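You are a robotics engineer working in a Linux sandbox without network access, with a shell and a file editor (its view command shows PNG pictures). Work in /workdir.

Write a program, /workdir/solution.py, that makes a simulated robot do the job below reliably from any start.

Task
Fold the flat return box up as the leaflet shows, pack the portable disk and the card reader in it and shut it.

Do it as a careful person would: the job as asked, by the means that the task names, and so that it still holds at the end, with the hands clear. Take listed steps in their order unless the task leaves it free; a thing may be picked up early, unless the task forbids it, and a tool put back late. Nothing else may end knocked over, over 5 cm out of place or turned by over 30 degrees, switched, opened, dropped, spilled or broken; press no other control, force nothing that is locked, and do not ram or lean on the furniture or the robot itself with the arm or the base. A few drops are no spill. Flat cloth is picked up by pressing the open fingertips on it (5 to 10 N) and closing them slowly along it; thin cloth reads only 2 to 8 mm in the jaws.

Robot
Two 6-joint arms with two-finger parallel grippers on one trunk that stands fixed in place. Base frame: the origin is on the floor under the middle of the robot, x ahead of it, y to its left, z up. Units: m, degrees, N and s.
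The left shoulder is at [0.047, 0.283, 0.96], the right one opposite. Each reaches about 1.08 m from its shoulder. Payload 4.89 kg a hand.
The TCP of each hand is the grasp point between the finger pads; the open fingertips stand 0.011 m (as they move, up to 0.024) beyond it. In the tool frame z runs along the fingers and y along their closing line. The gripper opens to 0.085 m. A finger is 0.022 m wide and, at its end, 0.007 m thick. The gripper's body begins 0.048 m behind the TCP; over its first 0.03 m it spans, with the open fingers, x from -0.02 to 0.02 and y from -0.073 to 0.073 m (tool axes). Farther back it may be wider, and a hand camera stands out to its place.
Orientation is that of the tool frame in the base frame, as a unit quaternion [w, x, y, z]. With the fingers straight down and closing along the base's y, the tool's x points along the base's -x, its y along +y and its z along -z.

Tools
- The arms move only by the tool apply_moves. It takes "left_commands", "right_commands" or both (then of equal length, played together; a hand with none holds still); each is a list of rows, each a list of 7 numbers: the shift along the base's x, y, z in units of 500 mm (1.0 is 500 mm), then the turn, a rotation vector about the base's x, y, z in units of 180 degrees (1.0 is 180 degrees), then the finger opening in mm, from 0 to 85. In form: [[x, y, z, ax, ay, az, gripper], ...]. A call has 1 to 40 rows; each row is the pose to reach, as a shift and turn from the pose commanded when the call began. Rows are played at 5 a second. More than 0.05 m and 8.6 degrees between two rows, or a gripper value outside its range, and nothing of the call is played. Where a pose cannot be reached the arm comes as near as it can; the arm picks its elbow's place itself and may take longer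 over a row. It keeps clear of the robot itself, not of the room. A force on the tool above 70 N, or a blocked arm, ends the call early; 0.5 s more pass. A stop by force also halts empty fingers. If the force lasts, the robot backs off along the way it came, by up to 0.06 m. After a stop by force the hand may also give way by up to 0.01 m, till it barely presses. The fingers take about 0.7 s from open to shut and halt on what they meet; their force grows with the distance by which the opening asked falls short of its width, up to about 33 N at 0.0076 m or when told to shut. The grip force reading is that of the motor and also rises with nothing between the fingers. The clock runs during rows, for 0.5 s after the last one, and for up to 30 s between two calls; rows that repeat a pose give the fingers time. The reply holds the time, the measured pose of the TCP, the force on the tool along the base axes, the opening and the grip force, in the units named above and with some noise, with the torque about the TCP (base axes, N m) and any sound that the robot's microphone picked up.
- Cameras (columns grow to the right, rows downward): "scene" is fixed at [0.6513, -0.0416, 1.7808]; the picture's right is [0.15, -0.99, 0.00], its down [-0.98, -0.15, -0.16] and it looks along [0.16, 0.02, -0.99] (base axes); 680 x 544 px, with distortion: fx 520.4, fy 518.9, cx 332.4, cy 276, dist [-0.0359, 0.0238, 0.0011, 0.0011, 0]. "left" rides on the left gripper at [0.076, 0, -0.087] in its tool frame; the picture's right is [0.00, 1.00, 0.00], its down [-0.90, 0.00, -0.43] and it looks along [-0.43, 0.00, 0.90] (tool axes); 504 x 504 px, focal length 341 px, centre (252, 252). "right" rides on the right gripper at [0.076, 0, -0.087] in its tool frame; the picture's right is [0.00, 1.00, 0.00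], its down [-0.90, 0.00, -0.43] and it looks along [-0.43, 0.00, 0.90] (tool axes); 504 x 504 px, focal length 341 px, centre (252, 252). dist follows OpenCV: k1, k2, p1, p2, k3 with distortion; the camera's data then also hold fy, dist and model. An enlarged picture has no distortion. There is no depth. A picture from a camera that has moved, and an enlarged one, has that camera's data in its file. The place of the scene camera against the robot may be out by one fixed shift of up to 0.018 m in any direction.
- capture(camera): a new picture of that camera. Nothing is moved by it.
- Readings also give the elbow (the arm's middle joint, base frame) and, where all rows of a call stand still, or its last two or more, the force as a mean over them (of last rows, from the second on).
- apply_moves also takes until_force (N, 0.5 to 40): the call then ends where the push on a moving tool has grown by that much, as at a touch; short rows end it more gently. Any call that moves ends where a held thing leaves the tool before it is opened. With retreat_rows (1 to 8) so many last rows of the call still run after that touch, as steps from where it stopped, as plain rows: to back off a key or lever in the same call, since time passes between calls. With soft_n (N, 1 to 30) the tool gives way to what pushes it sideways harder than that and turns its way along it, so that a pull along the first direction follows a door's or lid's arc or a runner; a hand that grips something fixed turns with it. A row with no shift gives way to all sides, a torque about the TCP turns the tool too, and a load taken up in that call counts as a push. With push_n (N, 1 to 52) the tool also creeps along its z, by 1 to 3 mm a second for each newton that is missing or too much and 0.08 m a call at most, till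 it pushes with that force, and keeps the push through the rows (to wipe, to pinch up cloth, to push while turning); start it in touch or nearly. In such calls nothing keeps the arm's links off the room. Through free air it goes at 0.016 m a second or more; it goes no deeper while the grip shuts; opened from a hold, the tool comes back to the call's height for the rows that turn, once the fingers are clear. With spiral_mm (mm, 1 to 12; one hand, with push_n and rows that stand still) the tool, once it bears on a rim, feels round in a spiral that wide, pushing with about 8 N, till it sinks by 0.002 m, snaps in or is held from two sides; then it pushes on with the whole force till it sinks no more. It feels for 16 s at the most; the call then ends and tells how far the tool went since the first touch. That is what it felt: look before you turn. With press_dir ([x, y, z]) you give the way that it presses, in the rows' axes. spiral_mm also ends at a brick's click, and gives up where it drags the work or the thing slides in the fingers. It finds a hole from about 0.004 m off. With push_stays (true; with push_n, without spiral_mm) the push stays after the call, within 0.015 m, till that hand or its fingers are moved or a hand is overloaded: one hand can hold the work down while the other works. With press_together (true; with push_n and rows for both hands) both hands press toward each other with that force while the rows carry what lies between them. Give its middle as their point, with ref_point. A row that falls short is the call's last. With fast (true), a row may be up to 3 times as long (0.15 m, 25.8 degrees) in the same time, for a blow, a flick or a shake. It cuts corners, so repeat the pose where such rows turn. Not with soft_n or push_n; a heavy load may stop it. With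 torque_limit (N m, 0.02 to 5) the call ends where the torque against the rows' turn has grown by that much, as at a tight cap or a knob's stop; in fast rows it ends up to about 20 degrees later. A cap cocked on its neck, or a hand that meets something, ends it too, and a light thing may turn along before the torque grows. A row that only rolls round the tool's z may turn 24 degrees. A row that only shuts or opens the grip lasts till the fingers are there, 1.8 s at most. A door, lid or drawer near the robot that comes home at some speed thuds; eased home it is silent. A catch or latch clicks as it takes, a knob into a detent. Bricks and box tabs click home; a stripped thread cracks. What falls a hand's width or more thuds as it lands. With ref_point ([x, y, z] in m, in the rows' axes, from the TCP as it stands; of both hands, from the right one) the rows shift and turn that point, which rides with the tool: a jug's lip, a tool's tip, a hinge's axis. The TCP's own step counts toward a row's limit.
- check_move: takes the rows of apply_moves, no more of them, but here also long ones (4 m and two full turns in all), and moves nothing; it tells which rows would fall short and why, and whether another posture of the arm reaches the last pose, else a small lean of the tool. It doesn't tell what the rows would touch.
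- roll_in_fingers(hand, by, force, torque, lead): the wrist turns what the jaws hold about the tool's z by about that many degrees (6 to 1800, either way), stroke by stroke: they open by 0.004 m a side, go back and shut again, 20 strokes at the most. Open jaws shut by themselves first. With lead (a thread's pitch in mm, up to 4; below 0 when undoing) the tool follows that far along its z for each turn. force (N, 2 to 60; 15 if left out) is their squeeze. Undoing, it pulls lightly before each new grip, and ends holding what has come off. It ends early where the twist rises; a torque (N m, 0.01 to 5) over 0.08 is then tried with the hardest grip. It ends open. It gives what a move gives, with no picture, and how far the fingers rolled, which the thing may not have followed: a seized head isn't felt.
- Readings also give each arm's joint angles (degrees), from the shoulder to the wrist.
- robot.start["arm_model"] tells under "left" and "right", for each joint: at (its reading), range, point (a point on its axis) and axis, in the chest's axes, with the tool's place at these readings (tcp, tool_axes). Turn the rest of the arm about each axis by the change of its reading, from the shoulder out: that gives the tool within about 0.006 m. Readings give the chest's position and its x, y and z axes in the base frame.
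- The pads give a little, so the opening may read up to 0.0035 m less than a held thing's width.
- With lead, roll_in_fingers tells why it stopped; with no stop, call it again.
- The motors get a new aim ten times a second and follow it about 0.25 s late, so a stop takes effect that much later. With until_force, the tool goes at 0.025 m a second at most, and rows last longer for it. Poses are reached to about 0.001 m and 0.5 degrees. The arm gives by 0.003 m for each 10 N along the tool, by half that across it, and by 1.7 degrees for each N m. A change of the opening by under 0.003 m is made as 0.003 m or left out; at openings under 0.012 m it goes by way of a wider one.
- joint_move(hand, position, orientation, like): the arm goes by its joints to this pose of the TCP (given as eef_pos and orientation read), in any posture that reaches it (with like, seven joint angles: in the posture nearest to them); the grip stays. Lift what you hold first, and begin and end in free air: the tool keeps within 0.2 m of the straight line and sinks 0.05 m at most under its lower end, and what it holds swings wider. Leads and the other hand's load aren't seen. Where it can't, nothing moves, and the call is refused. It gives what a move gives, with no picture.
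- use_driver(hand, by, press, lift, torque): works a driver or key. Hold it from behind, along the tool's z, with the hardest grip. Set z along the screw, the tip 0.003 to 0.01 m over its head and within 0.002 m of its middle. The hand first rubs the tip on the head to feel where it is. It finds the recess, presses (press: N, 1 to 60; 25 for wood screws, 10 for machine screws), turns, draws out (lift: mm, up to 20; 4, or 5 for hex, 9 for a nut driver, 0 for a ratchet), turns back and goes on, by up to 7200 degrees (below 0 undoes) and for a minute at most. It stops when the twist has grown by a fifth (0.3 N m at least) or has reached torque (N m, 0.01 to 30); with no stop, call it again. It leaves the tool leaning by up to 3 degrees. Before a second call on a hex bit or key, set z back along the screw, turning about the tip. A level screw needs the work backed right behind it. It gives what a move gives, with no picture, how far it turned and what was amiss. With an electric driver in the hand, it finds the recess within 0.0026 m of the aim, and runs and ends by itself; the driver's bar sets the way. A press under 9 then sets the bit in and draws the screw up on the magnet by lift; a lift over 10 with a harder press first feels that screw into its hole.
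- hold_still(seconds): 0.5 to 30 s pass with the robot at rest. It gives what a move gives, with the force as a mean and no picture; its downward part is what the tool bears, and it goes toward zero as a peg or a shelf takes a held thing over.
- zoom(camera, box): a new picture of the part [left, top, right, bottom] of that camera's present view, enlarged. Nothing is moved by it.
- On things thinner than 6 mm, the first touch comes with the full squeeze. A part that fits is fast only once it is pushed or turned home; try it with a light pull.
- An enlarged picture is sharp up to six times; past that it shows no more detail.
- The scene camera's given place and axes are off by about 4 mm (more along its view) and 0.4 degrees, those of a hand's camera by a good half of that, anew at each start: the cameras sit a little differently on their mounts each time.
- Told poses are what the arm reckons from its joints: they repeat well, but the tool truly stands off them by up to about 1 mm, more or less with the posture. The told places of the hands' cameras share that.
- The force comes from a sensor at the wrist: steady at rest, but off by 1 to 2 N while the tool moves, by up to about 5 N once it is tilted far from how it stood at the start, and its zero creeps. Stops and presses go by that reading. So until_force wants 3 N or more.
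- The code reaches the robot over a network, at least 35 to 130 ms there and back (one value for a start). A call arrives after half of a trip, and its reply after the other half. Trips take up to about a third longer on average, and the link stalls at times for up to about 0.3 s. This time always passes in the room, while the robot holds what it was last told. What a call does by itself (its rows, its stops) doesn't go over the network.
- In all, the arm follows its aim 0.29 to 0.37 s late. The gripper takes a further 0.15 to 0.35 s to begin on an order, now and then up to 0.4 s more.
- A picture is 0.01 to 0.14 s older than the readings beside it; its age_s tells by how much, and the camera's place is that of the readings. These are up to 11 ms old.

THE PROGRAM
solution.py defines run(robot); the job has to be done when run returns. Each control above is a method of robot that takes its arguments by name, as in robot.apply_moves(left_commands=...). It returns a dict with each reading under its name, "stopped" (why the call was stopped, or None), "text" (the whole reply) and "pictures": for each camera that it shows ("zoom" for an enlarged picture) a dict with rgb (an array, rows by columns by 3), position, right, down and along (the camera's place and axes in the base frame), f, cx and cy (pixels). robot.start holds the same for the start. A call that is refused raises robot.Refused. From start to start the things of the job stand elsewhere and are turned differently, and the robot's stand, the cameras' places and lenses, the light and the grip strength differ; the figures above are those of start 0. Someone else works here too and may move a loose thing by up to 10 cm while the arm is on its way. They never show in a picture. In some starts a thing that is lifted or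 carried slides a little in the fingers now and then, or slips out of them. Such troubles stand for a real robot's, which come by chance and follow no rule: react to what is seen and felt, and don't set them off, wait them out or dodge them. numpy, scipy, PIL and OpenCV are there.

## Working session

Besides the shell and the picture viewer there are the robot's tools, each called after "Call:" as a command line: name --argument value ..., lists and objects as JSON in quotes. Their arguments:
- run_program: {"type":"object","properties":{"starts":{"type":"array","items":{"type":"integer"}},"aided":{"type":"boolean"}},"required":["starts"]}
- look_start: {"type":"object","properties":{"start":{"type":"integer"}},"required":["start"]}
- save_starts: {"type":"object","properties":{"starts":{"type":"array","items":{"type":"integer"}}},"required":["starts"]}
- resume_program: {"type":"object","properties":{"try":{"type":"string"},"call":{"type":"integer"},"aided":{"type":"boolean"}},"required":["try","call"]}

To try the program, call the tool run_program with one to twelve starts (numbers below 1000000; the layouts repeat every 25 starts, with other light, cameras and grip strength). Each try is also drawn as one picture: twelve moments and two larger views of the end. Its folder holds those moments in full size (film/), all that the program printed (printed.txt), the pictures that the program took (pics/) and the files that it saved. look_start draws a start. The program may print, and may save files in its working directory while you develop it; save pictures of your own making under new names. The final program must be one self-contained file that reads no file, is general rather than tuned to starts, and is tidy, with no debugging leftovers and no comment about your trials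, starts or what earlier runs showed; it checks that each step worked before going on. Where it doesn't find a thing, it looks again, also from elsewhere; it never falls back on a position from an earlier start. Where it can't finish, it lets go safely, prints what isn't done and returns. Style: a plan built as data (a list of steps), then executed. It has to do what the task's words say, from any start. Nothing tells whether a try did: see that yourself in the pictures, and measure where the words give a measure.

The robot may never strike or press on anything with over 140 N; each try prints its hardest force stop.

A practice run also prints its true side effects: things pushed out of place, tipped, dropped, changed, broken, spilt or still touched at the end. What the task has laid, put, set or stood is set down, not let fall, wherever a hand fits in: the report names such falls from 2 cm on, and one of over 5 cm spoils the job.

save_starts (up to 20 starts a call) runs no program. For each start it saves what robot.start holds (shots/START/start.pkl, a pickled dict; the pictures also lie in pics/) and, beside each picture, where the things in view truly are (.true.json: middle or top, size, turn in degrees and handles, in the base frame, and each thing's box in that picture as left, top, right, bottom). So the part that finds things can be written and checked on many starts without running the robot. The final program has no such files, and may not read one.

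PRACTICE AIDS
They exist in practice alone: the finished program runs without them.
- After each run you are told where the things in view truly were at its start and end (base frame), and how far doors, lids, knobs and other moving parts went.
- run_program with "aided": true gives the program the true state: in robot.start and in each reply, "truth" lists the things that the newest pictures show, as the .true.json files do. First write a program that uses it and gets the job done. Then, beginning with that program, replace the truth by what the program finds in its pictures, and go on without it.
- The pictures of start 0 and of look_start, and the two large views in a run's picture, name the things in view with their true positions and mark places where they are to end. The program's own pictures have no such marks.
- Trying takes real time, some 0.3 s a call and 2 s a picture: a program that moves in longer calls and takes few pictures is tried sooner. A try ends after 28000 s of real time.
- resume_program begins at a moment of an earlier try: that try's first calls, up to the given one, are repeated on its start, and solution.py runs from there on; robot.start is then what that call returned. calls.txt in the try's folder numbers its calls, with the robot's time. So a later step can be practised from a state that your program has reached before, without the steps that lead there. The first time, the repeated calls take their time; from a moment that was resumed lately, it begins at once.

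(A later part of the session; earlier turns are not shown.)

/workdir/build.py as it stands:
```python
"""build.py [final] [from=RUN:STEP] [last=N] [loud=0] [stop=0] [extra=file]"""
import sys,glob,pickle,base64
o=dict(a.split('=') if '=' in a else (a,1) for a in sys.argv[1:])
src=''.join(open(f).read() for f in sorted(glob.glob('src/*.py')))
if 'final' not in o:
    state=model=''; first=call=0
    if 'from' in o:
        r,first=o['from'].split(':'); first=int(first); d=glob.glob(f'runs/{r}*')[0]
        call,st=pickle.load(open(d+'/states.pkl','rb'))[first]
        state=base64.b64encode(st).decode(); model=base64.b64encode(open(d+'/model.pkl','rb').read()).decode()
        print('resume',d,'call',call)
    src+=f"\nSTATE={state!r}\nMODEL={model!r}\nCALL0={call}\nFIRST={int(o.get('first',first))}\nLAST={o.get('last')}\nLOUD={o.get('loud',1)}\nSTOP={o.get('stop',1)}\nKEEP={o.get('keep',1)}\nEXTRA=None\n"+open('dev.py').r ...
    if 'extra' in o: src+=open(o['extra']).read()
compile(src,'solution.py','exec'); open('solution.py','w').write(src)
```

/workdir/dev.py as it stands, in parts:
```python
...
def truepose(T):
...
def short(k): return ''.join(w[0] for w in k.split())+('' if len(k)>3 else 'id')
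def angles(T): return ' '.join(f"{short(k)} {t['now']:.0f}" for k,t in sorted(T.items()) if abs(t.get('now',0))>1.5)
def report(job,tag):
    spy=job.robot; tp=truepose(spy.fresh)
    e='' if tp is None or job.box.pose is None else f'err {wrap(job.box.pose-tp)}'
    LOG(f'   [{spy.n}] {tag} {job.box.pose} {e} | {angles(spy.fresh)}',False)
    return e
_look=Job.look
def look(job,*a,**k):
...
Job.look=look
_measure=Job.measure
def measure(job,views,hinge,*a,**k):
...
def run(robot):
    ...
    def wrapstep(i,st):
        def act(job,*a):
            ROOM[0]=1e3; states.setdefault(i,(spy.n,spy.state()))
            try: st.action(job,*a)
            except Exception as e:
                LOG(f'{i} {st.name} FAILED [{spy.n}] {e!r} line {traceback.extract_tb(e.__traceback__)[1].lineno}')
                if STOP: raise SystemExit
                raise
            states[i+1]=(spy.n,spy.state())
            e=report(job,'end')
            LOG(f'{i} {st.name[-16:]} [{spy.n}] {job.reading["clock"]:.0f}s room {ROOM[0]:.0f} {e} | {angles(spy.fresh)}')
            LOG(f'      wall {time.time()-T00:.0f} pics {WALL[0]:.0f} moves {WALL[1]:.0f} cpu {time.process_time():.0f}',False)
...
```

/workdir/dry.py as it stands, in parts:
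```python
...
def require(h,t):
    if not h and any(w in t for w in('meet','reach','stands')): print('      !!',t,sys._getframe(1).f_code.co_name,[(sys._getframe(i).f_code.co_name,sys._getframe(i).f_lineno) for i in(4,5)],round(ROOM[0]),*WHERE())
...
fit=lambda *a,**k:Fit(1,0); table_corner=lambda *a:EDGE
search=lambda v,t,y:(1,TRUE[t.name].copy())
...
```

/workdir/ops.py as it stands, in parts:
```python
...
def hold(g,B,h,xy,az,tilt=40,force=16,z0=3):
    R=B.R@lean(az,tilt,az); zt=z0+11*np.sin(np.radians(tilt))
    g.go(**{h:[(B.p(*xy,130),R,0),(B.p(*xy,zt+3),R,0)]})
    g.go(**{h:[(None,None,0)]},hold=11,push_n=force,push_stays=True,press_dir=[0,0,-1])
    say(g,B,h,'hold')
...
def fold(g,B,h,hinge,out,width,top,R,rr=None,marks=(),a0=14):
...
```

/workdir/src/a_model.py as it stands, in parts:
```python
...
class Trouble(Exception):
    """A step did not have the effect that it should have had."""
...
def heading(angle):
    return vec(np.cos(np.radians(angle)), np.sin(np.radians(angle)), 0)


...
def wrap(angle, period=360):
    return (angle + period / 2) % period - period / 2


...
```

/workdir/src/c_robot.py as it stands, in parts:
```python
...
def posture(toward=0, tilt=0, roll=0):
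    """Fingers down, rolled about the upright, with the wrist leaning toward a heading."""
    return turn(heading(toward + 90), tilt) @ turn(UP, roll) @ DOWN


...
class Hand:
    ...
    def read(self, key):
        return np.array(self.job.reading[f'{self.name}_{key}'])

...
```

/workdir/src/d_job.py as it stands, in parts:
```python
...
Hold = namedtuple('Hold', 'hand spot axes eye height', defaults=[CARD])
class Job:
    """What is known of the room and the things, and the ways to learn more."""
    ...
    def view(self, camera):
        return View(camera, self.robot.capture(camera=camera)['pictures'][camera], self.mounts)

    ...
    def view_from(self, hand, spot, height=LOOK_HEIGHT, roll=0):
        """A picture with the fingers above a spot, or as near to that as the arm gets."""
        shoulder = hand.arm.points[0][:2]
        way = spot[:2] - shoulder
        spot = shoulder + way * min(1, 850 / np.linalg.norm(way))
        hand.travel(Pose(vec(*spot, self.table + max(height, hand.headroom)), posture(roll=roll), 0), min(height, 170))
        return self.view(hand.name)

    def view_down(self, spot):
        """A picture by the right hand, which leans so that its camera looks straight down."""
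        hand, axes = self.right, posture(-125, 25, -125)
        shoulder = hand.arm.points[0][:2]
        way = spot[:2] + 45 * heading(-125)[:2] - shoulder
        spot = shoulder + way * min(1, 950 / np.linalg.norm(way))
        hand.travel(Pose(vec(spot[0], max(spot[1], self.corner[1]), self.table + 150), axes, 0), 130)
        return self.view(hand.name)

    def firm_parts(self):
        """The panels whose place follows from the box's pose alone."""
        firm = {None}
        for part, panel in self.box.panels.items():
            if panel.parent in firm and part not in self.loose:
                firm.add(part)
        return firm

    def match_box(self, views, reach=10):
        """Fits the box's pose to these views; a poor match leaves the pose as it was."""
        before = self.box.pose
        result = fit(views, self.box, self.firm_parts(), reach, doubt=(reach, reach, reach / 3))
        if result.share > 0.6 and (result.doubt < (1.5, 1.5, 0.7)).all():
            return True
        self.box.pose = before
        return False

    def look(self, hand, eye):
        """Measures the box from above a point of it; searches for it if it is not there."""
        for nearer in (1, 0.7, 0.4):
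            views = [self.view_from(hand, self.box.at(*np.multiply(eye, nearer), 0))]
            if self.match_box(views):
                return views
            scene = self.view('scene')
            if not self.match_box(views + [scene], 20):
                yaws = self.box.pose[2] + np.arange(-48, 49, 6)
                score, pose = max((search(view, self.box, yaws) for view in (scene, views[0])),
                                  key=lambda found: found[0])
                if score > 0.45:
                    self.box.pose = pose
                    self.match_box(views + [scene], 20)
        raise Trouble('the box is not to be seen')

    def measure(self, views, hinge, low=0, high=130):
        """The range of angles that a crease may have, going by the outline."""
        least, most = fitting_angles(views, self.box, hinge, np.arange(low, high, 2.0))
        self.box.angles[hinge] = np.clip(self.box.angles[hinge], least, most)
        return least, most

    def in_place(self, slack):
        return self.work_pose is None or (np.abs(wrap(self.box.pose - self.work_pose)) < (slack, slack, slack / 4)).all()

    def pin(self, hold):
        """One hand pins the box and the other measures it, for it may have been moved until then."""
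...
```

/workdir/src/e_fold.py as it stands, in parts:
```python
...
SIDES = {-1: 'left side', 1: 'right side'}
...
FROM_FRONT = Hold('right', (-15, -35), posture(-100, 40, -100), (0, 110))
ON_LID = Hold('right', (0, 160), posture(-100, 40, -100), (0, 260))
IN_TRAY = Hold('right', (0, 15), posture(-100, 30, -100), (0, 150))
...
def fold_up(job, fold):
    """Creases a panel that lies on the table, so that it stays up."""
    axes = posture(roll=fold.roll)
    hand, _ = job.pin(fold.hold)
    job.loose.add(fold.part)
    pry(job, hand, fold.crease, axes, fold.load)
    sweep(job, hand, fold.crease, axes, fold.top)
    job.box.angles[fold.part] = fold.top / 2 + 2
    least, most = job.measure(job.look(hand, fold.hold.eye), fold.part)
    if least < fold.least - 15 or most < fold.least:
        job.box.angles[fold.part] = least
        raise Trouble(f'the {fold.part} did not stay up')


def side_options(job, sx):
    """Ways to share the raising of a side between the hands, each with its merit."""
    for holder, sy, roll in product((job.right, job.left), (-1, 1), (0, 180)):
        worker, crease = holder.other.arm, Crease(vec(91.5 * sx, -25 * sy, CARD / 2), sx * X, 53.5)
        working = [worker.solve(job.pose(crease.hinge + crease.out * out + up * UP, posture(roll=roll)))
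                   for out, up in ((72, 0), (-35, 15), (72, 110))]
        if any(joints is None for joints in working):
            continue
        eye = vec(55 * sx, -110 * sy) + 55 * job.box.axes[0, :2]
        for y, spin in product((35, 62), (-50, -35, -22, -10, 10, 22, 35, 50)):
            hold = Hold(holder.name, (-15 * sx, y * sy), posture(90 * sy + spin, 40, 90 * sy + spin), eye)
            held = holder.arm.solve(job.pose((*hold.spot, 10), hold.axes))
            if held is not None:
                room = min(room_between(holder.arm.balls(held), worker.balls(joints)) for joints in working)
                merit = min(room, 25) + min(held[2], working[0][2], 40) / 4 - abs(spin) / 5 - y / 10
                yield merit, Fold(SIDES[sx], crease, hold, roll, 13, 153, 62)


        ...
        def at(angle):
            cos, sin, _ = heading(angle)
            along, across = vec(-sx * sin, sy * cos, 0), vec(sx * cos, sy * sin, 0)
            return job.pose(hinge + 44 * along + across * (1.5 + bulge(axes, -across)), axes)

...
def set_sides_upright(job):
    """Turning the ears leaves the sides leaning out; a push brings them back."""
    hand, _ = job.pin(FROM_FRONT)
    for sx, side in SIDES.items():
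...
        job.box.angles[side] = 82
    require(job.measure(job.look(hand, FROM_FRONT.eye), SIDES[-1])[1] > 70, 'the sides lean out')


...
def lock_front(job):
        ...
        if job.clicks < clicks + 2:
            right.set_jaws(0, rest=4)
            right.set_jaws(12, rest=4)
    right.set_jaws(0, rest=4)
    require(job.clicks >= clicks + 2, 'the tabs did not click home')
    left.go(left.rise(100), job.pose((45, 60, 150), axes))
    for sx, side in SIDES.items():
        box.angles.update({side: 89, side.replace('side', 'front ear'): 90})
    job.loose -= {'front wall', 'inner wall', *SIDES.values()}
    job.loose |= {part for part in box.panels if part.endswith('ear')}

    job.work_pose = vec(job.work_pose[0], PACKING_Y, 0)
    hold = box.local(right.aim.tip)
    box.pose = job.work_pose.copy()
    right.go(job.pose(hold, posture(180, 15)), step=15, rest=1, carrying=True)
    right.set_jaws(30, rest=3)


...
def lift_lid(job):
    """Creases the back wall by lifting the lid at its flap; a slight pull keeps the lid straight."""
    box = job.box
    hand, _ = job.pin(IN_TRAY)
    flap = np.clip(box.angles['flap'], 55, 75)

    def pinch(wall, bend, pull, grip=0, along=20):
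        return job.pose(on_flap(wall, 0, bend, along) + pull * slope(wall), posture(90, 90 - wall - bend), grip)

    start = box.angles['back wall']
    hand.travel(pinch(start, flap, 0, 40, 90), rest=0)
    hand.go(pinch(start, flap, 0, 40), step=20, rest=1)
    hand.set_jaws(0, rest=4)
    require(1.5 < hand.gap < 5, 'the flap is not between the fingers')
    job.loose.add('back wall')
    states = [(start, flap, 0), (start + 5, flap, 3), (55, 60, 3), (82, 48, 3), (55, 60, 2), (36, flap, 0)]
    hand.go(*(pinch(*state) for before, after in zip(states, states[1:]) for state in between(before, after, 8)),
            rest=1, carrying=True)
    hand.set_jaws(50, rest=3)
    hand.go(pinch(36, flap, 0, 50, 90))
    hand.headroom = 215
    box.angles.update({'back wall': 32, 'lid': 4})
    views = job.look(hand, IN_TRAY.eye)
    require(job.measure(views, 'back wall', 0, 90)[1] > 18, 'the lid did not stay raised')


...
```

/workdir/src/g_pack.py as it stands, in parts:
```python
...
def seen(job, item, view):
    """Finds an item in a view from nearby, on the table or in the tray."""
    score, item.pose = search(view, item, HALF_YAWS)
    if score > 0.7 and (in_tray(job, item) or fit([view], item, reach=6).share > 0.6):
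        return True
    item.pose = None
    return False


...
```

```bash
cd /workdir; python3 - <<'E'
p='src/d_job.py'; s=open(p).read()
a=s.index('    def firm_parts'); b=s.index('    def measure')
s=s[:a]+'''    def match_box(self, views, reach=10):
        """Fits the box's pose and loose creases to these views; a poor match changes nothing."""
        box = self.box
        before = box.pose, dict(box.angles)
        result = fit(views, box, [part for part in box.panels if not part.endswith('ear')], reach,
                     doubt=(reach, reach, reach / 3), hinges=sorted(self.loose))
        if result.share > 0.65 and (result.doubt < (2, 2, 0.7)).all():
            return True
        box.pose, box.angles = before
        return False

    def view_box(self, hand, eye):
        return [self.view_from(hand, self.box.at(*eye, 0))]

    def look(self, hand, eye):
        """Measures the box from above a point of it; searches for it if it is not there."""
        box = self.box
        for nearer in (1, 0.7, 0.4, 0):
            views = self.view_box(hand, np.multiply(eye, nearer))
            if self.match_box(views):
                return views
            views.append(self.view('scene'))
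            if not self.match_box(views, 20):
                score, pose = max((search(view, box, box.pose[2] + np.arange(-48, 49, 4)) for view in views),
                                  key=lambda found: found[0])
                if score > 0.45:
                    box.pose = pose
                for hinge in [part for part in box.panels if part in self.loose]:
                    self.measure(views, hinge)
                self.match_box(views, 20)
        raise Trouble('the box is not to be seen')

'''+s[b:]
s=s.replace("45 * heading(-125)","60 * heading(-125)")
open(p,'w').write(s)
p='src/e_fold.py'; s=open(p).read()
s=s.replace('''    least, most = job.measure(job.look(hand, fold.hold.eye), fold.part)
    if least < fold.least - 15 or most < fold.least:
        job.box.angles[fold.part] = least
        raise Trouble(f'the {fold.part} did not stay up')
''','''    views = job.view_box(hand, fold.hold.eye)
    least, _ = job.measure(views, fold.part)
    job.match_box(views)
    require(least > 15 and job.box.angles[fold.part] > fold.least, f'the {fold.part} did not stay up')
''')
s=s.replace("13, 153, 62)","13, 160, 62)")
s=s.replace("hand, _ = job.pin(FROM_FRONT)\n    for sx, side in SIDES.items():","hand, _ = job.pin(BETWEEN_EARS)\n    for sx, side in SIDES.items():")
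s=s.replace("ON_LID = Hold(","BETWEEN_EARS = Hold('right', (0, -40), posture(-90, 35, 0), (0, 110))\nON_LID = Hold(")
s=s.replace('''        job.box.angles[side] = 82
    require(job.measure(job.look(hand, FROM_FRONT.eye), SIDES[-1])[1] > 70, 'the sides lean out')''','''        job.box.angles[side] += 7
    job.look(hand, BETWEEN_EARS.eye)
    require(all(job.box.angles[side] > 70 for side in SIDES.values()), 'the sides lean out')''')
s=s.replace('''    job.loose -= {'front wall', 'inner wall', *SIDES.values()}
    job.loose |= {part for part in box.panels if part.endswith('ear')}
''','''    job.loose.clear()
''')
s=s.replace('''    box.angles.update({'back wall': 32, 'lid': 4})
    views = job.look(hand, IN_TRAY.eye)
    require(job.measure(views, 'back wall', 0, 90)[1] > 18, 'the lid did not stay raised')''','''    box.angles.update({'back wall': 32, 'lid': 3})
    views = job.view_box(hand, IN_TRAY.eye)
    job.measure(views, 'back wall', 0, 90)
    job.match_box(views)
    require(box.angles['back wall'] > 18, 'the lid did not stay raised')''')
s=s.replace("    job.loose.add('back wall')\n","    job.loose |= {'back wall', 'lid'}\n")
open(p,'w').write(s)
p='src/g_pack.py'; s=open(p).read()
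s=s.replace("if score > 0.7 and (in_tray","if score > 0.8 and (in_tray")
open(p,'w').write(s)
p='dev.py'; s=open(p).read()
a=s.index('_look=Job.look'); b=s.index('_measure=Job')
s=s[:a]+'''_match=Job.match_box
def match_box(job,views,*a,**k):
    r=_match(job,views,*a,**k); report(job,('match ' if r else 'NO MATCH ')+views[0].camera[0]+' '+' '.join(f'{short(h)} {job.box.angles[h]:.0f}' for h in sorted(job.loose))); return r
Job.match_box=match_box
'''+s[b:]
s=s.replace("traceback.extract_tb(e.__traceback__)[1].lineno}","[f.lineno for f in traceback.extract_tb(e.__traceback__)[1:4]]}")
s=s.replace("            e=report(job,'end')\n","            tp=truepose(spy.fresh); e='' if tp is None else f'err {wrap(job.box.pose-tp)}'\n")
open(p,'w').write(s)
E
cat > lg.py <<'E'
"""lg.py RUN [step lo] [step hi] [v]: prints the step lines, or all lines of some steps"""
import sys,glob,re
for d in sorted(glob.glob(f'runs/{sys.argv[1]}*')):
    try: L=open(d+'/log.txt').read().split('\n')
    except Exception: print(d,'no log'); continue
    print('==',d[5:])
    if len(sys.argv)==2:
        steps=[l for l in L if re.match(r'\d+ ',l)]
        for l in L:
            if 'FAILED' in l or 'stopped' in l and 'left the tool' not in l or 'NO MATCH' in l or 'thud' in l or 'None err' in l or l==steps[-1]: print(l[:190])
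        continue
    lo,hi=int(sys.argv[2]),int(sys.argv[3]); buf=[]
    for l in L:
        m=re.match(r'(\d+) ',l); buf.append(l)
        if m:
            if lo<=int(m[1])<=hi: print('\n'.join(b.strip()[:170] for b in buf if ('v' in sys.argv or not b.startswith('        (')) and 'wall ' not in b[:11]))
            buf=[]
E
python3 dry.py v 0 | cut -c1-160 | sed -n 5,10p; python3 build.py loud=0
```

```text
  3 fold up the other side: t 145 pics 14 room 34 elbow 31 0 [] []
  4 turn the back ears in: t 166 pics 16 room 36 elbow 48 0 [] []
  5 turn the front ears in: t 199 pics 18 room 47 elbow 28 0 [] []
  6 set the sides upright: t 224 pics 20 room 54 elbow 36 0 [] []
  7 clear the work place: t 224 pics 20 room 1000 elbow 99 0 [] []
  8 crease the inner wall: t 267 pics 22 room 21 elbow 36 0 [] []
```

```bash
cd /workdir; ls; ls runs | tail -5; wc -l src/*.py solution.py; cat build.py; cat lg.py
```

```text
build.py
chk.py
col.py
dev.py
dry.py
e1.py
geo0.py
gp.py
lg.py
lib0.py
mont.py
ops.py
pics
reach.py
rect.py
rp.py
runs
shots
solution.py
src
start0
tab.py
tab2.py
tk.py
top.py
top_.py
tv.py
tv2.py
v
038_start0
039_start0
040_start0
040_start22
040_start8
   152 src/a_model.py
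   221 src/b_vision.py
   225 src/c_robot.py
   147 src/d_job.py
   373 src/e_fold.py
   199 src/g_pack.py
    45 src/z_plan.py
  1487 solution.py
  2849 total
"""build.py [final] [from=RUN:STEP] [last=N] [loud=0] [stop=0] [extra=file]"""
import sys,glob,pickle,base64
o=dict(a.split('=') if '=' in a else (a,1) for a in sys.argv[1:])
src=''.join(open(f).read() for f in sorted(glob.glob('src/*.py')))
if 'final' not in o:
    state=model=''; first=call=0
    if 'from' in o:
        r,first=o['from'].split(':'); first=int(first); d=glob.glob(f'runs/{r}*')[0]
        call,st=pickle.load(open(d+'/states.pkl','rb'))[first]
        state=base64.b64encode(st).decode(); model=base64.b64encode(open(d+'/model.pkl','rb').read()).decode()
        print('resume',d,'call',call)
    src+=f"\nSTATE={state!r}\nMODEL={model!r}\nCALL0={call}\nFIRST={int(o.get('first',first))}\nLAST={o.get('last')}\nLOUD={o.get('loud',1)}\nSTOP={o.get('stop',1)}\nKEEP={o.get('keep',1)}\nEXTRA=None\n"+open('dev.py').read()
    if 'extra' in o: src+=open(o['extra']).read()
compile(src,'solution.py','exec'); open('solution.py','w').write(src)
"""lg.py RUN [step lo] [step hi] [v]: prints the step lines, or all lines of some steps"""
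import sys,glob,re
for d in sorted(glob.glob(f'runs/{sys.argv[1]}*')):
    try: L=open(d+'/log.txt').read().split('\n')
    except Exception: print(d,'no log'); continue
    print('==',d[5:])
    if len(sys.argv)==2:
        steps=[l for l in L if re.match(r'\d+ ',l)]
        for l in L:
            if 'FAILED' in l or 'stopped' in l and 'left the tool' not in l or 'NO MATCH' in l or 'thud' in l or 'None err' in l or l==steps[-1]: print(l[:190])
        continue
    lo,hi=int(sys.argv[2]),int(sys.argv[3]); buf=[]
    for l in L:
        m=re.match(r'(\d+) ',l); buf.append(l)
        if m:
            if lo<=int(m[1])<=hi: print('\n'.join(b.strip()[:170] for b in buf if ('v' in sys.argv or not b.startswith('        (')) and 'wall ' not in b[:11]))
            buf=[]
```

```bash
cd /workdir; cat src/a_model.py
```

```text
"""Folds the flat return box, packs the portable disk and the card reader in it, and shuts it.

Lengths are in millimetres and angles in degrees.  The box's own frame has its origin under the
middle of the base, y toward the lid and z up.  A hand's place is that of its closed fingertips.
"""
from collections import namedtuple
from itertools import product

import cv2
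import numpy as np
from scipy.spatial.transform import Rotation

X, Y, UP = np.eye(3)


class Trouble(Exception):
    """A step did not have the effect that it should have had."""


def require(holds, trouble):
    if not holds:
        raise Trouble(trouble)


def vec(*parts):
    return np.array(parts, float)


def turn(axis, angle):
    return cv2.Rodrigues(np.radians(angle) * np.asarray(axis, float))[0]


def turn_of(matrix):
    """The rotation vector of a matrix, in degrees."""
    return np.degrees(Rotation.from_matrix(matrix).as_rotvec())


def heading(angle):
    return vec(np.cos(np.radians(angle)), np.sin(np.radians(angle)), 0)


def slope(angle):
    """A direction in the y-z plane, counted from the y axis upward."""
    return np.roll(heading(angle), 1)


def bearing(way):
    return np.degrees(np.arctan2(way[1], way[0]))


def wrap(angle, period=360):
    return (angle + period / 2) % period - period / 2


def between(start, end, count):
    """So many even steps from start to end, the start left out."""
    return np.linspace(start, end, count + 1)[1:]


# ---------------------------------------------------------------------------------- the things

CARD = 3.0
RIM = 56.0
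BEVEL = 2.5
Panel = namedtuple('Panel', 'parent hinge out outline')


def band(*rows):
    """The outline that has these half widths at these values of y."""
    return [(x, y) for x, y in rows] + [(-x, y) for x, y in rows[::-1]]


def blank_panels():
    """Each panel as it lies flat: its parent, a point of its crease, the way out, its outline."""
    panels = {
        'base': Panel(None, None, None, band((91.5, -76.5), (91.5, 76.5))),
        'front wall': Panel('base', (0, -76.5), -Y, band((92.5, -76.5), (92.5, -129.7))),
        'ridge': Panel('front wall', (0, -129.7), -Y, band((91, -129.7), (91, -136.3))),
        'inner wall': Panel('ridge', (0, -136.3), -Y, band((89, -136.3), (86, -188.2))),
        'back wall': Panel('base', (0, 76.5), Y, band((92, 76.5), (92, 129.4))),
        'lid': Panel('back wall', (0, 129.4), Y, band((88, 129.4), (88, 274))),
        'flap': Panel('lid', (0, 272.5), Y, band((82.5, 272.5), (71, 319))),
    }
    side = [(91.5, -74.3), (145, -74.3), (145, 74.3), (91.5, 74.3)]
    ear = [(95, 73.2), (143, 73.2), (143, 114), (133, 133), (95, 133)]
    wing = [(87, 136.5), (97, 139), (106, 144), (115, 154), (124, 168), (132.6, 186),
            (132.6, 250), (87, 266)]
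    for sx, name in ((-1, 'left'), (1, 'right')):
        panels[f'{name} side'] = Panel('base', (91.5 * sx, 0), sx * X, np.multiply(side, (sx, 1)))
        panels[f'{name} wing'] = Panel('lid', (87 * sx, 200), sx * X, np.multiply(wing, (sx, 1)))
        for sy, end in ((-1, 'front'), (1, 'back')):
            panels[f'{name} {end} ear'] = Panel(f'{name} side', (120 * sx, 73.2 * sy), sy * Y,
                                                np.multiply(ear, (sx, sy)))
    return panels


class Thing:
    """Convex plates joined by creases, lying at pose = (x, y, yaw) on a floor of some height."""

    def __init__(self, name, colour, panels, thickness):
        self.name, self.colour, self.panels, self.thickness = name, colour, panels, thickness
        self.pose = None
        self.floor = 0.0
        self.angles = {part: 0.0 for part, panel in panels.items() if panel.parent}
        self.flat = {part: np.array([(x, y, z) for z in (0, thickness) for x, y in panel.outline])
                     for part, panel in panels.items()}

    @property
    def axes(self):
        return turn(UP, self.pose[2])

    def at(self, *point):
        """A point of the thing's own frame in the base frame."""
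        return vec(*self.pose[:2], self.floor) + self.axes @ np.ravel(point)

    def local(self, points):
        return (points - self.at(0, 0, 0)) @ self.axes

    def plates(self, pose=None, floor=None, angles=()):
        """The corners of each plate in the base frame, for the present state or a varied one."""
        pose = self.pose if pose is None else pose
        angles = {**self.angles, **dict(angles)}
        frames = {None: (turn(UP, pose[2]), vec(*pose[:2], self.floor if floor is None else floor))}
        for part, panel in self.panels.items():
            axes, origin = frames[panel.parent]
            if angles.get(part):
                hinge = vec(*panel.hinge, CARD / 2)
                bent = axes @ turn((panel.out[1], -panel.out[0], 0), angles[part])
                axes, origin = bent, origin + (axes - bent) @ hinge
            frames[part] = axes, origin
        return {part: flat @ frames[part][0].T + frames[part][1] for part, flat in self.flat.items()}


class Item(Thing):
    """A block to be packed; its length lies along its own x."""

    def __init__(self, name, colour, length, width, height):
        outline = band((length / 2, -width / 2), (length / 2, width / 2))
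        super().__init__(name, colour, {'body': Panel(None, None, None, outline)}, height)
        self.flat['body'][:, 2] = np.clip(self.flat['body'][:, 2], BEVEL, height - BEVEL)
        self.half, self.width = vec(length, width) / 2, width

    def outline(self, shift=0):
        """Points all over the item's foot, in the base frame."""
        points = np.array(list(product(np.linspace(-1, 1, 5), (-1, 0, 1), [0]))) * (*self.half, 0)
        return points @ self.axes.T + self.at(0, 0, 0) + shift


def keeps_off(thing, half, points):
    """How far these points keep from a rectangle round the middle of a thing."""
    return (np.abs(thing.local(points)[..., :2]) - half).max(-1).min()
```

```bash
cd /workdir; cat src/e_fold.py
```

```text
# ------------------------------------------------------------------------- finding and placing

def survey(job):
    """Finds the blank and the table's height and edge, and calibrates the cameras on the blank."""
    box = job.box
    for hand in (job.left, job.right):
        job.park(hand)
    score, box.pose = search(job.view('scene'), box, ALL_YAWS)
    for hand, spot in ((job.left, (720, 300)), (job.left, (720, 80)), (job.right, (720, -100))):
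        if score < 0.6:
            job.park(hand.other)
            found = search(job.view_from(hand, vec(*spot), 330), box, ALL_YAWS)
            score, box.pose = max((score, box.pose), found, key=lambda found: found[0])
    require(score > 0.45, 'the flat box is not to be seen')

    job.park(job.right)
    views = [job.view_from(job.left, box.at(0, 60, 0))]
    require(fit(views, box, reach=25, floor=20).share > 0.6, 'the flat box is not where it was seen')
    near = box.at(0, 40, 0) - 50 * X
    job.left.travel(Pose(near + 14 * UP, posture(), 0))
    require(job.left.touch(24), 'the table is not where it was seen')
    touched = job.left.tip

    views = []
    for hand, y, height, roll in ((job.left, 60, 190, 0), (job.left, 130, 130, -90), (job.left, 20, 190, 90),
                                  (job.right, -60, 190, 0), (job.right, -90, 130, 90)):
        if hand is job.right:
            job.make_way(job.left)
        views.append(job.view_from(hand, box.at(0, 60, 0) + (y - 60) * Y, height, roll))
    job.park(job.right)
    views.append(job.view('scene'))
    box.floor = touched[2] - CARD + 0.3
    fit(views[:1], box, reach=12)
    require((np.abs(box.local(touched)[:2]) < (85, 150)).all(), 'the flat box has been moved')
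    fit(views, box, reach=25, calibrate=True)
    require(fit(views, box, reach=6, calibrate=True).share > 0.8, 'the views of the flat box disagree')
    job.corner = table_corner(views, job.table)
    for item in job.items.values():
        item.floor = job.table
        score, pose = search(views[-1], item, HALF_YAWS)
        item.pose = pose if score > 0.8 else None


def bring(job, y):
    """Slides the box, by a side that stands, to a place where both arms reach all they need to."""
    box = job.box
    goal = job.work_pose = vec(np.clip(765, job.corner[0] + 100, job.corner[0] + 140), y, 0)
    for _ in range(4):
        job.make_way(job.right)
        job.look(job.left, (0, 60))
        if job.in_place(12):
            return
        # The long end swings past the robot, where nothing stands, and keeps off the items.
        yaw = wrap(box.pose[2])
        yaw += 360 * (yaw < -90)
        x = job.corner[0] + 90 if abs(yaw) > 20 else goal[0]
        via = vec(x, y + 45 * (1 - np.cos(np.radians(yaw))), yaw)
        way = [vec(*box.pose[:2], yaw)]
        for stop in (via, vec(x, y, 0), goal):
            change = np.abs(stop - way[-1])
            way += list(between(way[-1], stop, int(max(*change[:2] / 15, change[2] / 4)) + 1))

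        def grips(sx, roll):
            return [Pose(vec(*pose[:2], job.table) + turn(UP, pose[2]) @ (91.5 * sx, 30, 22.5),
                         posture(roll=pose[2] + roll), 0) for pose in way]

        def reached(hand, poses):
            joints, count = hand.arm.solve(poses[0]), 0
            while joints is not None and count < len(poses):
                joints = hand.arm.solve(poses[count], joints)
                count += joints is not None
            return count

        standing = [sx for sx, side in SIDES.items() if box.angles[side] > 45]
        require(standing, 'no side stands to move the box by')
        count, hand, poses = max(((reached(hand, grips(sx, roll)), hand, grips(sx, roll))
                                  for hand in (job.left, job.right) for sx in standing for roll in (90, -90)),
                                 key=lambda option: option[0])
        require(count > 1, 'the box is out of reach')
        job.make_way(hand.other)
        hand.travel(poses[0]._replace(grip=44))
        hand.set_jaws(0, rest=3)
        if 1 < hand.gap < 6:
            hand.go(*poses[1:count], rest=1, carrying=True)
            box.pose = way[count - 1]
        hand.set_jaws(36)
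    raise Trouble('the box did not come to the work place')


# ------------------------------------------------------------------------------------- folding

SIDES = {-1: 'left side', 1: 'right side'}
# A point of a crease, the way out along the flat panel and the panel's width there.
Crease = namedtuple('Crease', 'hinge out width')
# How a flat panel is creased: the finger's roll and load, how far it is bent, where it must stay.
Fold = namedtuple('Fold', 'part crease hold roll load top least')

ON_FRONT = Hold('left', (0, -100), posture(90, 45, 0), (0, -150))
FROM_BACK = Hold('left', (0, 45), posture(90, 35, 0), (0, -110))
FROM_FRONT = Hold('right', (-15, -35), posture(-100, 40, -100), (0, 110))
BETWEEN_EARS = Hold('right', (0, -40), posture(-90, 35, 0), (0, 110))
ON_LID = Hold('right', (0, 160), posture(-100, 40, -100), (0, 260))
IN_TRAY = Hold('right', (0, 15), posture(-100, 30, -100), (0, 150))
ON_RIDGE = Hold('right', (0, -65.3), posture(-90, 45, -90), (0, 90), RIM)

INNER_WALL = Fold('inner wall', Crease(vec(0, -133, CARD / 2), -Y, 55.2), ON_FRONT, 90, 15, 100, 28)
FLAP = Fold('flap', Crease(vec(0, 272.5, CARD / 2), Y, 46.5), ON_LID, -90, 16, 130, 50)
NEAR_WING = Fold('left wing', Crease(vec(-87, 222, CARD / 2), -X, 45.6), ON_LID, 0, 16, 170, 80)
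FAR_WING = Fold('right wing', Crease(vec(87, 222, CARD / 2), X, 45.6), ON_LID._replace(eye=(110, 260)), 0, 16, 170, 80)


def pry(job, hand, crease, axes, load):
    """Raises a flat panel a little: the fingertip presses on its cut edge and lifts it by friction."""
    hinge, out, width = crease
    outward = job.box.axes @ out
    place = (hinge + out * (width + 15)) * (1, 1, 0)
    hand.travel(job.pose(place + 4 * UP, axes))
    place[2] = 0.4 + (job.box.local(hand.tip)[2] if hand.touch(7) else 0)
    hand.go(job.pose(place, axes), rest=2)
    unloaded, advance, push = hand.force, 5.5, 0
    while push < load - 1.2 and (place - hinge) @ out - advance > width - 2:
        place = place - out * advance
        hand.go(job.pose(place, axes), step=2, rest=2)
        push = (hand.force - unloaded) @ outward
        advance = 2.5 if push < 1.5 else (load - push) / 2.6
    give = max(push, 0) / 2.8

    def arc(angle):
        cos, sin, _ = heading(angle)
        return place + (width - give) * (sin * UP - (1 - cos) * out)

    hand.go(*(job.pose(arc(angle), axes) for angle in between(0, 38, 12)), rest=1)
    clear = (hinge + out * (width + 15)) * (1, 1, 0)
    hand.go(*(job.pose(point, axes) for point in (arc(38) + out * (give + 2) - 3 * UP, clear + 10 * UP,
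                                                  clear + 2 * UP)), step=10)


def sweep(job, hand, crease, axes, top):
    """Pushes a panel that has been pried up over to the angle `top`, and lets it spring back."""
    hinge, out, width = crease

    def on_face(radius, angle):
        cos, sin, _ = heading(angle)
        return hinge + out * (radius * cos + 1.5 * sin + 11) + UP * (radius * sin - 1.5 * cos)

    def at_edge(angle):
        point = on_face(width, angle) - 11 * UP - out * np.interp(angle, (30, 60), (2.5, 0))
        return vec(*point[:2], max(point[2], 1.5))

    way = [at_edge(angle) for angle in np.linspace(14, 90, 16)]
    way += [on_face(width - 11, angle) for angle in between(90, top, int((top - 90) / 7) + 1)]
    hand.go(*(job.pose(point, axes) for point in way), step=10, rest=2)
    way = [on_face(width - 11, angle) for angle in np.arange(top - 12, 75, -12)]
    hand.go(*(job.pose(point, axes) for point in way + [way[-1] + 8 * out + 30 * UP]), step=20)


def fold_up(job, fold):
    """Creases a panel that lies on the table, so that it stays up."""
    axes = posture(roll=fold.roll)
    hand, _ = job.pin(fold.hold)
    job.loose.add(fold.part)
    pry(job, hand, fold.crease, axes, fold.load)
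    sweep(job, hand, fold.crease, axes, fold.top)
    job.box.angles[fold.part] = fold.top / 2 + 2
    views = job.view_box(hand, fold.hold.eye)
    least, _ = job.measure(views, fold.part)
    job.match_box(views)
    require(least > 15 and job.box.angles[fold.part] > fold.least, f'the {fold.part} did not stay up')


def side_options(job, sx):
    """Ways to share the raising of a side between the hands, each with its merit."""
    for holder, sy, roll in product((job.right, job.left), (-1, 1), (0, 180)):
        worker, crease = holder.other.arm, Crease(vec(91.5 * sx, -25 * sy, CARD / 2), sx * X, 53.5)
        working = [worker.solve(job.pose(crease.hinge + crease.out * out + up * UP, posture(roll=roll)))
                   for out, up in ((72, 0), (-35, 15), (72, 110))]
        if any(joints is None for joints in working):
            continue
        eye = vec(55 * sx, -110 * sy) + 55 * job.box.axes[0, :2]
        for y, spin in product((35, 62), (-50, -35, -22, -10, 10, 22, 35, 50)):
            hold = Hold(holder.name, (-15 * sx, y * sy), posture(90 * sy + spin, 40, 90 * sy + spin), eye)
            held = holder.arm.solve(job.pose((*hold.spot, 10), hold.axes))
            if held is not None:
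                room = min(room_between(holder.arm.balls(held), worker.balls(joints)) for joints in working)
                merit = min(room, 25) + min(held[2], working[0][2], 40) / 4 - abs(spin) / 5 - y / 10
                yield merit, Fold(SIDES[sx], crease, hold, roll, 13, 160, 62)


def raise_side(job, which):
    """Folds up the side that is nearest the robot, or the one that still lies flat."""
    if which == 'near':
        sx = min(SIDES, key=lambda sx: job.box.at(100 * sx, 0, 0)[0])
    else:
        sx = min(SIDES, key=lambda sx: job.box.angles[SIDES[sx]])
    options = list(side_options(job, sx))
    require(options, 'the side is out of reach')
    fold_up(job, max(options, key=lambda option: option[0])[1])


def fold_ears(job, end):
    """Turns the two ears at one end of the sides inward."""
    box = job.box
    hold, sy = (FROM_BACK, -1) if end == 'front' else (FROM_FRONT, 1)
    hand, _ = job.pin(hold)
    ears = {sx: side.replace('side', f'{end} ear') for sx, side in SIDES.items()}
    for sx, ear in ears.items():
        tilt = 0 if hand is job.left else 25 if sx > 0 else 8
        axes, height = posture(-135, tilt), 22 + 0.3 * tilt
        hinge = vec(sx * (91.5 + (height + 12) * heading(min(box.angles[SIDES[sx]], 82))[0]), 73.2 * sy, height)

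        def at(angle):
            cos, sin, _ = heading(angle)
            along, across = vec(-sx * sin, sy * cos, 0), vec(sx * cos, sy * sin, 0)
            return job.pose(hinge + 44 * along + across * (1.5 + bulge(axes, -across)), axes)

        hand.travel(at(-35), 100, rest=0)
        hand.go(*map(at, between(-35, 155, 19)), *[at(155)] * 2, *map(at, np.arange(140, 65, -15)))
        box.angles[ear] = 81
    views = job.look(hand, hold.eye)
    for ear in ears.values():
        require(job.measure(views, ear, -40, 100)[1] > 60, f'the {ear} did not stay in')


def set_sides_upright(job):
    """Turning the ears leaves the sides leaning out; a push brings them back."""
    hand, _ = job.pin(BETWEEN_EARS)
    for sx, side in SIDES.items():
        hand.travel(job.pose((135 * sx, 45, 38), posture()), 100, rest=0)
        hand.go(*(job.pose((x * sx, 45, 38), posture()) for x in (103, 103, 103, 125)), step=8)
        job.box.angles[side] += 7
    job.look(hand, BETWEEN_EARS.eye)
    require(all(job.box.angles[side] > 70 for side in SIDES.values()), 'the sides lean out')


# ------------------------------------------------------------------------------- the front wall

# The angles of the front wall, of the ridge and of the inner wall to the front wall; how far
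# along the inner wall the outer finger lies; and the opening.  The inner finger ends behind it.
ROLLING = np.array([(0, 12, 104, 20, 0), (25, 12, 106, 20, 0), (50, 12, 102, 28, 0), (70, 12, 96, 35, 0),
                    (87, 12, 92, 35, 0), (87, 12, 92, 35, 50), (88, 12, 120, 36, 42), (88, 20, 140, 38, 32),
                    (90, 40, 160, 40, 22), (90, 80, 180, 42, 12)], float)


def rolling_pose(job, wall, ridge, inner, radius, grip):
    angle = wall + inner
    axes = turn(X, np.interp(angle, (130, 180), (25, 0))) @ posture(180, np.interp(angle, (130, 170), (0, 15)))
    face = slope(270 - angle)
    point = (vec(0, -76.5, CARD / 2) + 53.2 * slope(180 - wall) + 6.6 * slope(180 - wall - ridge)
             + radius * slope(180 - angle) + face * (CARD / 2 - (FINGER @ axes.T @ face).min()))
    return job.pose(point + axes @ (0, -grip / 2, shortening(grip)), axes, grip)


def lock_front(job):
    """Raises the front wall, rolls the inner wall over the ears and presses its tabs home."""
    box, left = job.box, job.left
    right, _ = job.pin(FROM_BACK)
    job.loose.add('front wall')
    right.travel(job.pose((0, -200, 15), turn(X, 25) @ posture()), rest=0)
    right.go(rolling_pose(job, *ROLLING[0]), step=8, rest=1)
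    for start, end in zip(ROLLING, ROLLING[1:]):
        count = int(np.abs(end - start)[[0, 2, 4]].sum() / 5) + 1
        right.go(*(rolling_pose(job, *state) for state in between(start, end, count)), step=10, rest=1)
    pinch = job.pose((0, -73.2, box.local(right.aim.tip)[2]), posture(180, 15))
    right.go(pinch, rest=4)
    require(7.5 < right.gap < 11.5, 'the double wall is not between the fingers')
    box.angles.update({'front wall': 90, 'ridge': 88, 'inner wall': 92})

    right.set_jaws(12, rest=3)
    axes, clicks = posture(45, 25, -45), job.clicks
    left.go(left.rise(90), job.pose((45, -20, 90), axes), job.pose((45, -74, 66), axes), rest=1)
    left.press(35)
    for _ in range(3):
        if job.clicks < clicks + 2:
            right.set_jaws(0, rest=4)
            right.set_jaws(12, rest=4)
    right.set_jaws(0, rest=4)
    require(job.clicks >= clicks + 2, 'the tabs did not click home')
    left.go(left.rise(100), job.pose((45, 60, 150), axes))
    for sx, side in SIDES.items():
        box.angles.update({side: 89, side.replace('side', 'front ear'): 90})
    job.loose.clear()

    job.work_pose = vec(job.work_pose[0], PACKING_Y, 0)
    hold = box.local(right.aim.tip)
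    box.pose = job.work_pose.copy()
    right.go(job.pose(hold, posture(180, 15)), step=15, rest=1, carrying=True)
    right.set_jaws(30, rest=3)


# -------------------------------------------------------------------------------------- the lid

def on_lid(wall, lid, along, off=0):
    """A point so far along the lid and so far outside it, for these angles of the two creases."""
    return vec(0, 76.5, CARD / 2) + 52.9 * slope(wall) + along * slope(wall + lid) + off * slope(wall + lid - 90)


def on_flap(wall, lid, flap, along, off=0):
    return on_lid(wall, lid, 143.1) + along * slope(wall + lid + flap) + off * slope(wall + lid + flap - 90)


def lift_lid(job):
    """Creases the back wall by lifting the lid at its flap; a slight pull keeps the lid straight."""
    box = job.box
    hand, _ = job.pin(IN_TRAY)
    flap = np.clip(box.angles['flap'], 55, 75)

    def pinch(wall, bend, pull, grip=0, along=20):
        return job.pose(on_flap(wall, 0, bend, along) + pull * slope(wall), posture(90, 90 - wall - bend), grip)

    start = box.angles['back wall']
    hand.travel(pinch(start, flap, 0, 40, 90), rest=0)
    hand.go(pinch(start, flap, 0, 40), step=20, rest=1)
    hand.set_jaws(0, rest=4)
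    require(1.5 < hand.gap < 5, 'the flap is not between the fingers')
    job.loose |= {'back wall', 'lid'}
    states = [(start, flap, 0), (start + 5, flap, 3), (55, 60, 3), (82, 48, 3), (55, 60, 2), (36, flap, 0)]
    hand.go(*(pinch(*state) for before, after in zip(states, states[1:]) for state in between(before, after, 8)),
            rest=1, carrying=True)
    hand.set_jaws(50, rest=3)
    hand.go(pinch(36, flap, 0, 50, 90))
    hand.headroom = 215
    box.angles.update({'back wall': 32, 'lid': 3})
    views = job.view_box(hand, IN_TRAY.eye)
    job.measure(views, 'back wall', 0, 90)
    job.match_box(views)
    require(box.angles['back wall'] > 18, 'the lid did not stay raised')


def shut(job):
    """Pushes the lid over from behind, tucks its flap in behind the front wall and presses it down."""
    box, right = job.box, job.right
    left, _ = job.pin(ON_RIDGE)

    def by_its_end(wall):
        return job.pose(on_lid(wall, 0, 143.1, 1.5) - 25 * slope(70) - 11 * slope(160), posture(90, 20, -90))

    def on_its_face(wall, lid, along, tilt):
        axes = posture(90, tilt, -90)
        return job.pose(touching(on_lid(wall, lid, along, 1.5), slope(wall + lid - 90), axes), axes)

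    def tucking(lid, flap):
        axes = posture(-90, 30, -90)
        return job.pose(touching(on_flap(90, lid, flap, 25, 1.5), slope(lid + flap), axes), axes)

    def via(axes, *points):
        return [job.pose((0, *point), axes) for point in points]

    behind = posture(90, 20, -90)
    left.travel(*via(behind, (335, 45)), rest=0)
    left.go(*map(by_its_end, np.linspace(15, 70, 14)), step=15)
    left.go(*(on_its_face(*state) for state in between((72, 0, 118, 20), (90, 0, 70, 35), 8)),
            *(on_its_face(90, lid, 70, 35) for lid in between(0, 57, 14)), step=15, rest=2)
    box.angles.update({'back wall': 90, 'lid': 57})

    right.settle()
    right.go(*via(ON_RIDGE.axes, (-70, 70), (-115, 75)), *via(posture(-90, 30, -90), (-115, 125), (-85, 140)), step=20)
    right.go(tucking(56, 60), tucking(59, 68), step=8, rest=1)
    behind = posture(90, 35, -90)
    left.go(*via(behind, (18, 114), (110, 100), (110, 50)),
            job.pose(touching(vec(0, 78.5, 48), Y, behind), behind), step=20, rest=1)
    states = [(59, 68), (62, 85), (66, 105), (71, 110), (75, 103)]
    right.go(*(tucking(*state) for before, after in zip(states, states[1:]) for state in between(before, after, 5)), rest=2)

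    left.go(*via(behind, (110, 55), (100, 110)), *via(posture(90, 20, -90), (0, 110)), step=20)
    left.go(on_its_face(90, 75, 82, 20), step=10, rest=1)
    right.go(right.aim._replace(tip=right.aim.tip + box.axes @ (0, -40, 20)), step=10)
    left.go(*(on_its_face(90, lid, 100, 20) for lid in (80, 85, 91)), step=3, rest=3)
    left.go(raised(left.aim, 30), step=6)
    box.angles.update({'back wall': 88, 'lid': 92, 'flap': 88})
    left.headroom = 0
    job.make_way(right)
    require(job.measure(job.look(left, (0, 130)), 'lid', 0, 96)[0] > 82, 'the lid did not stay down')
```

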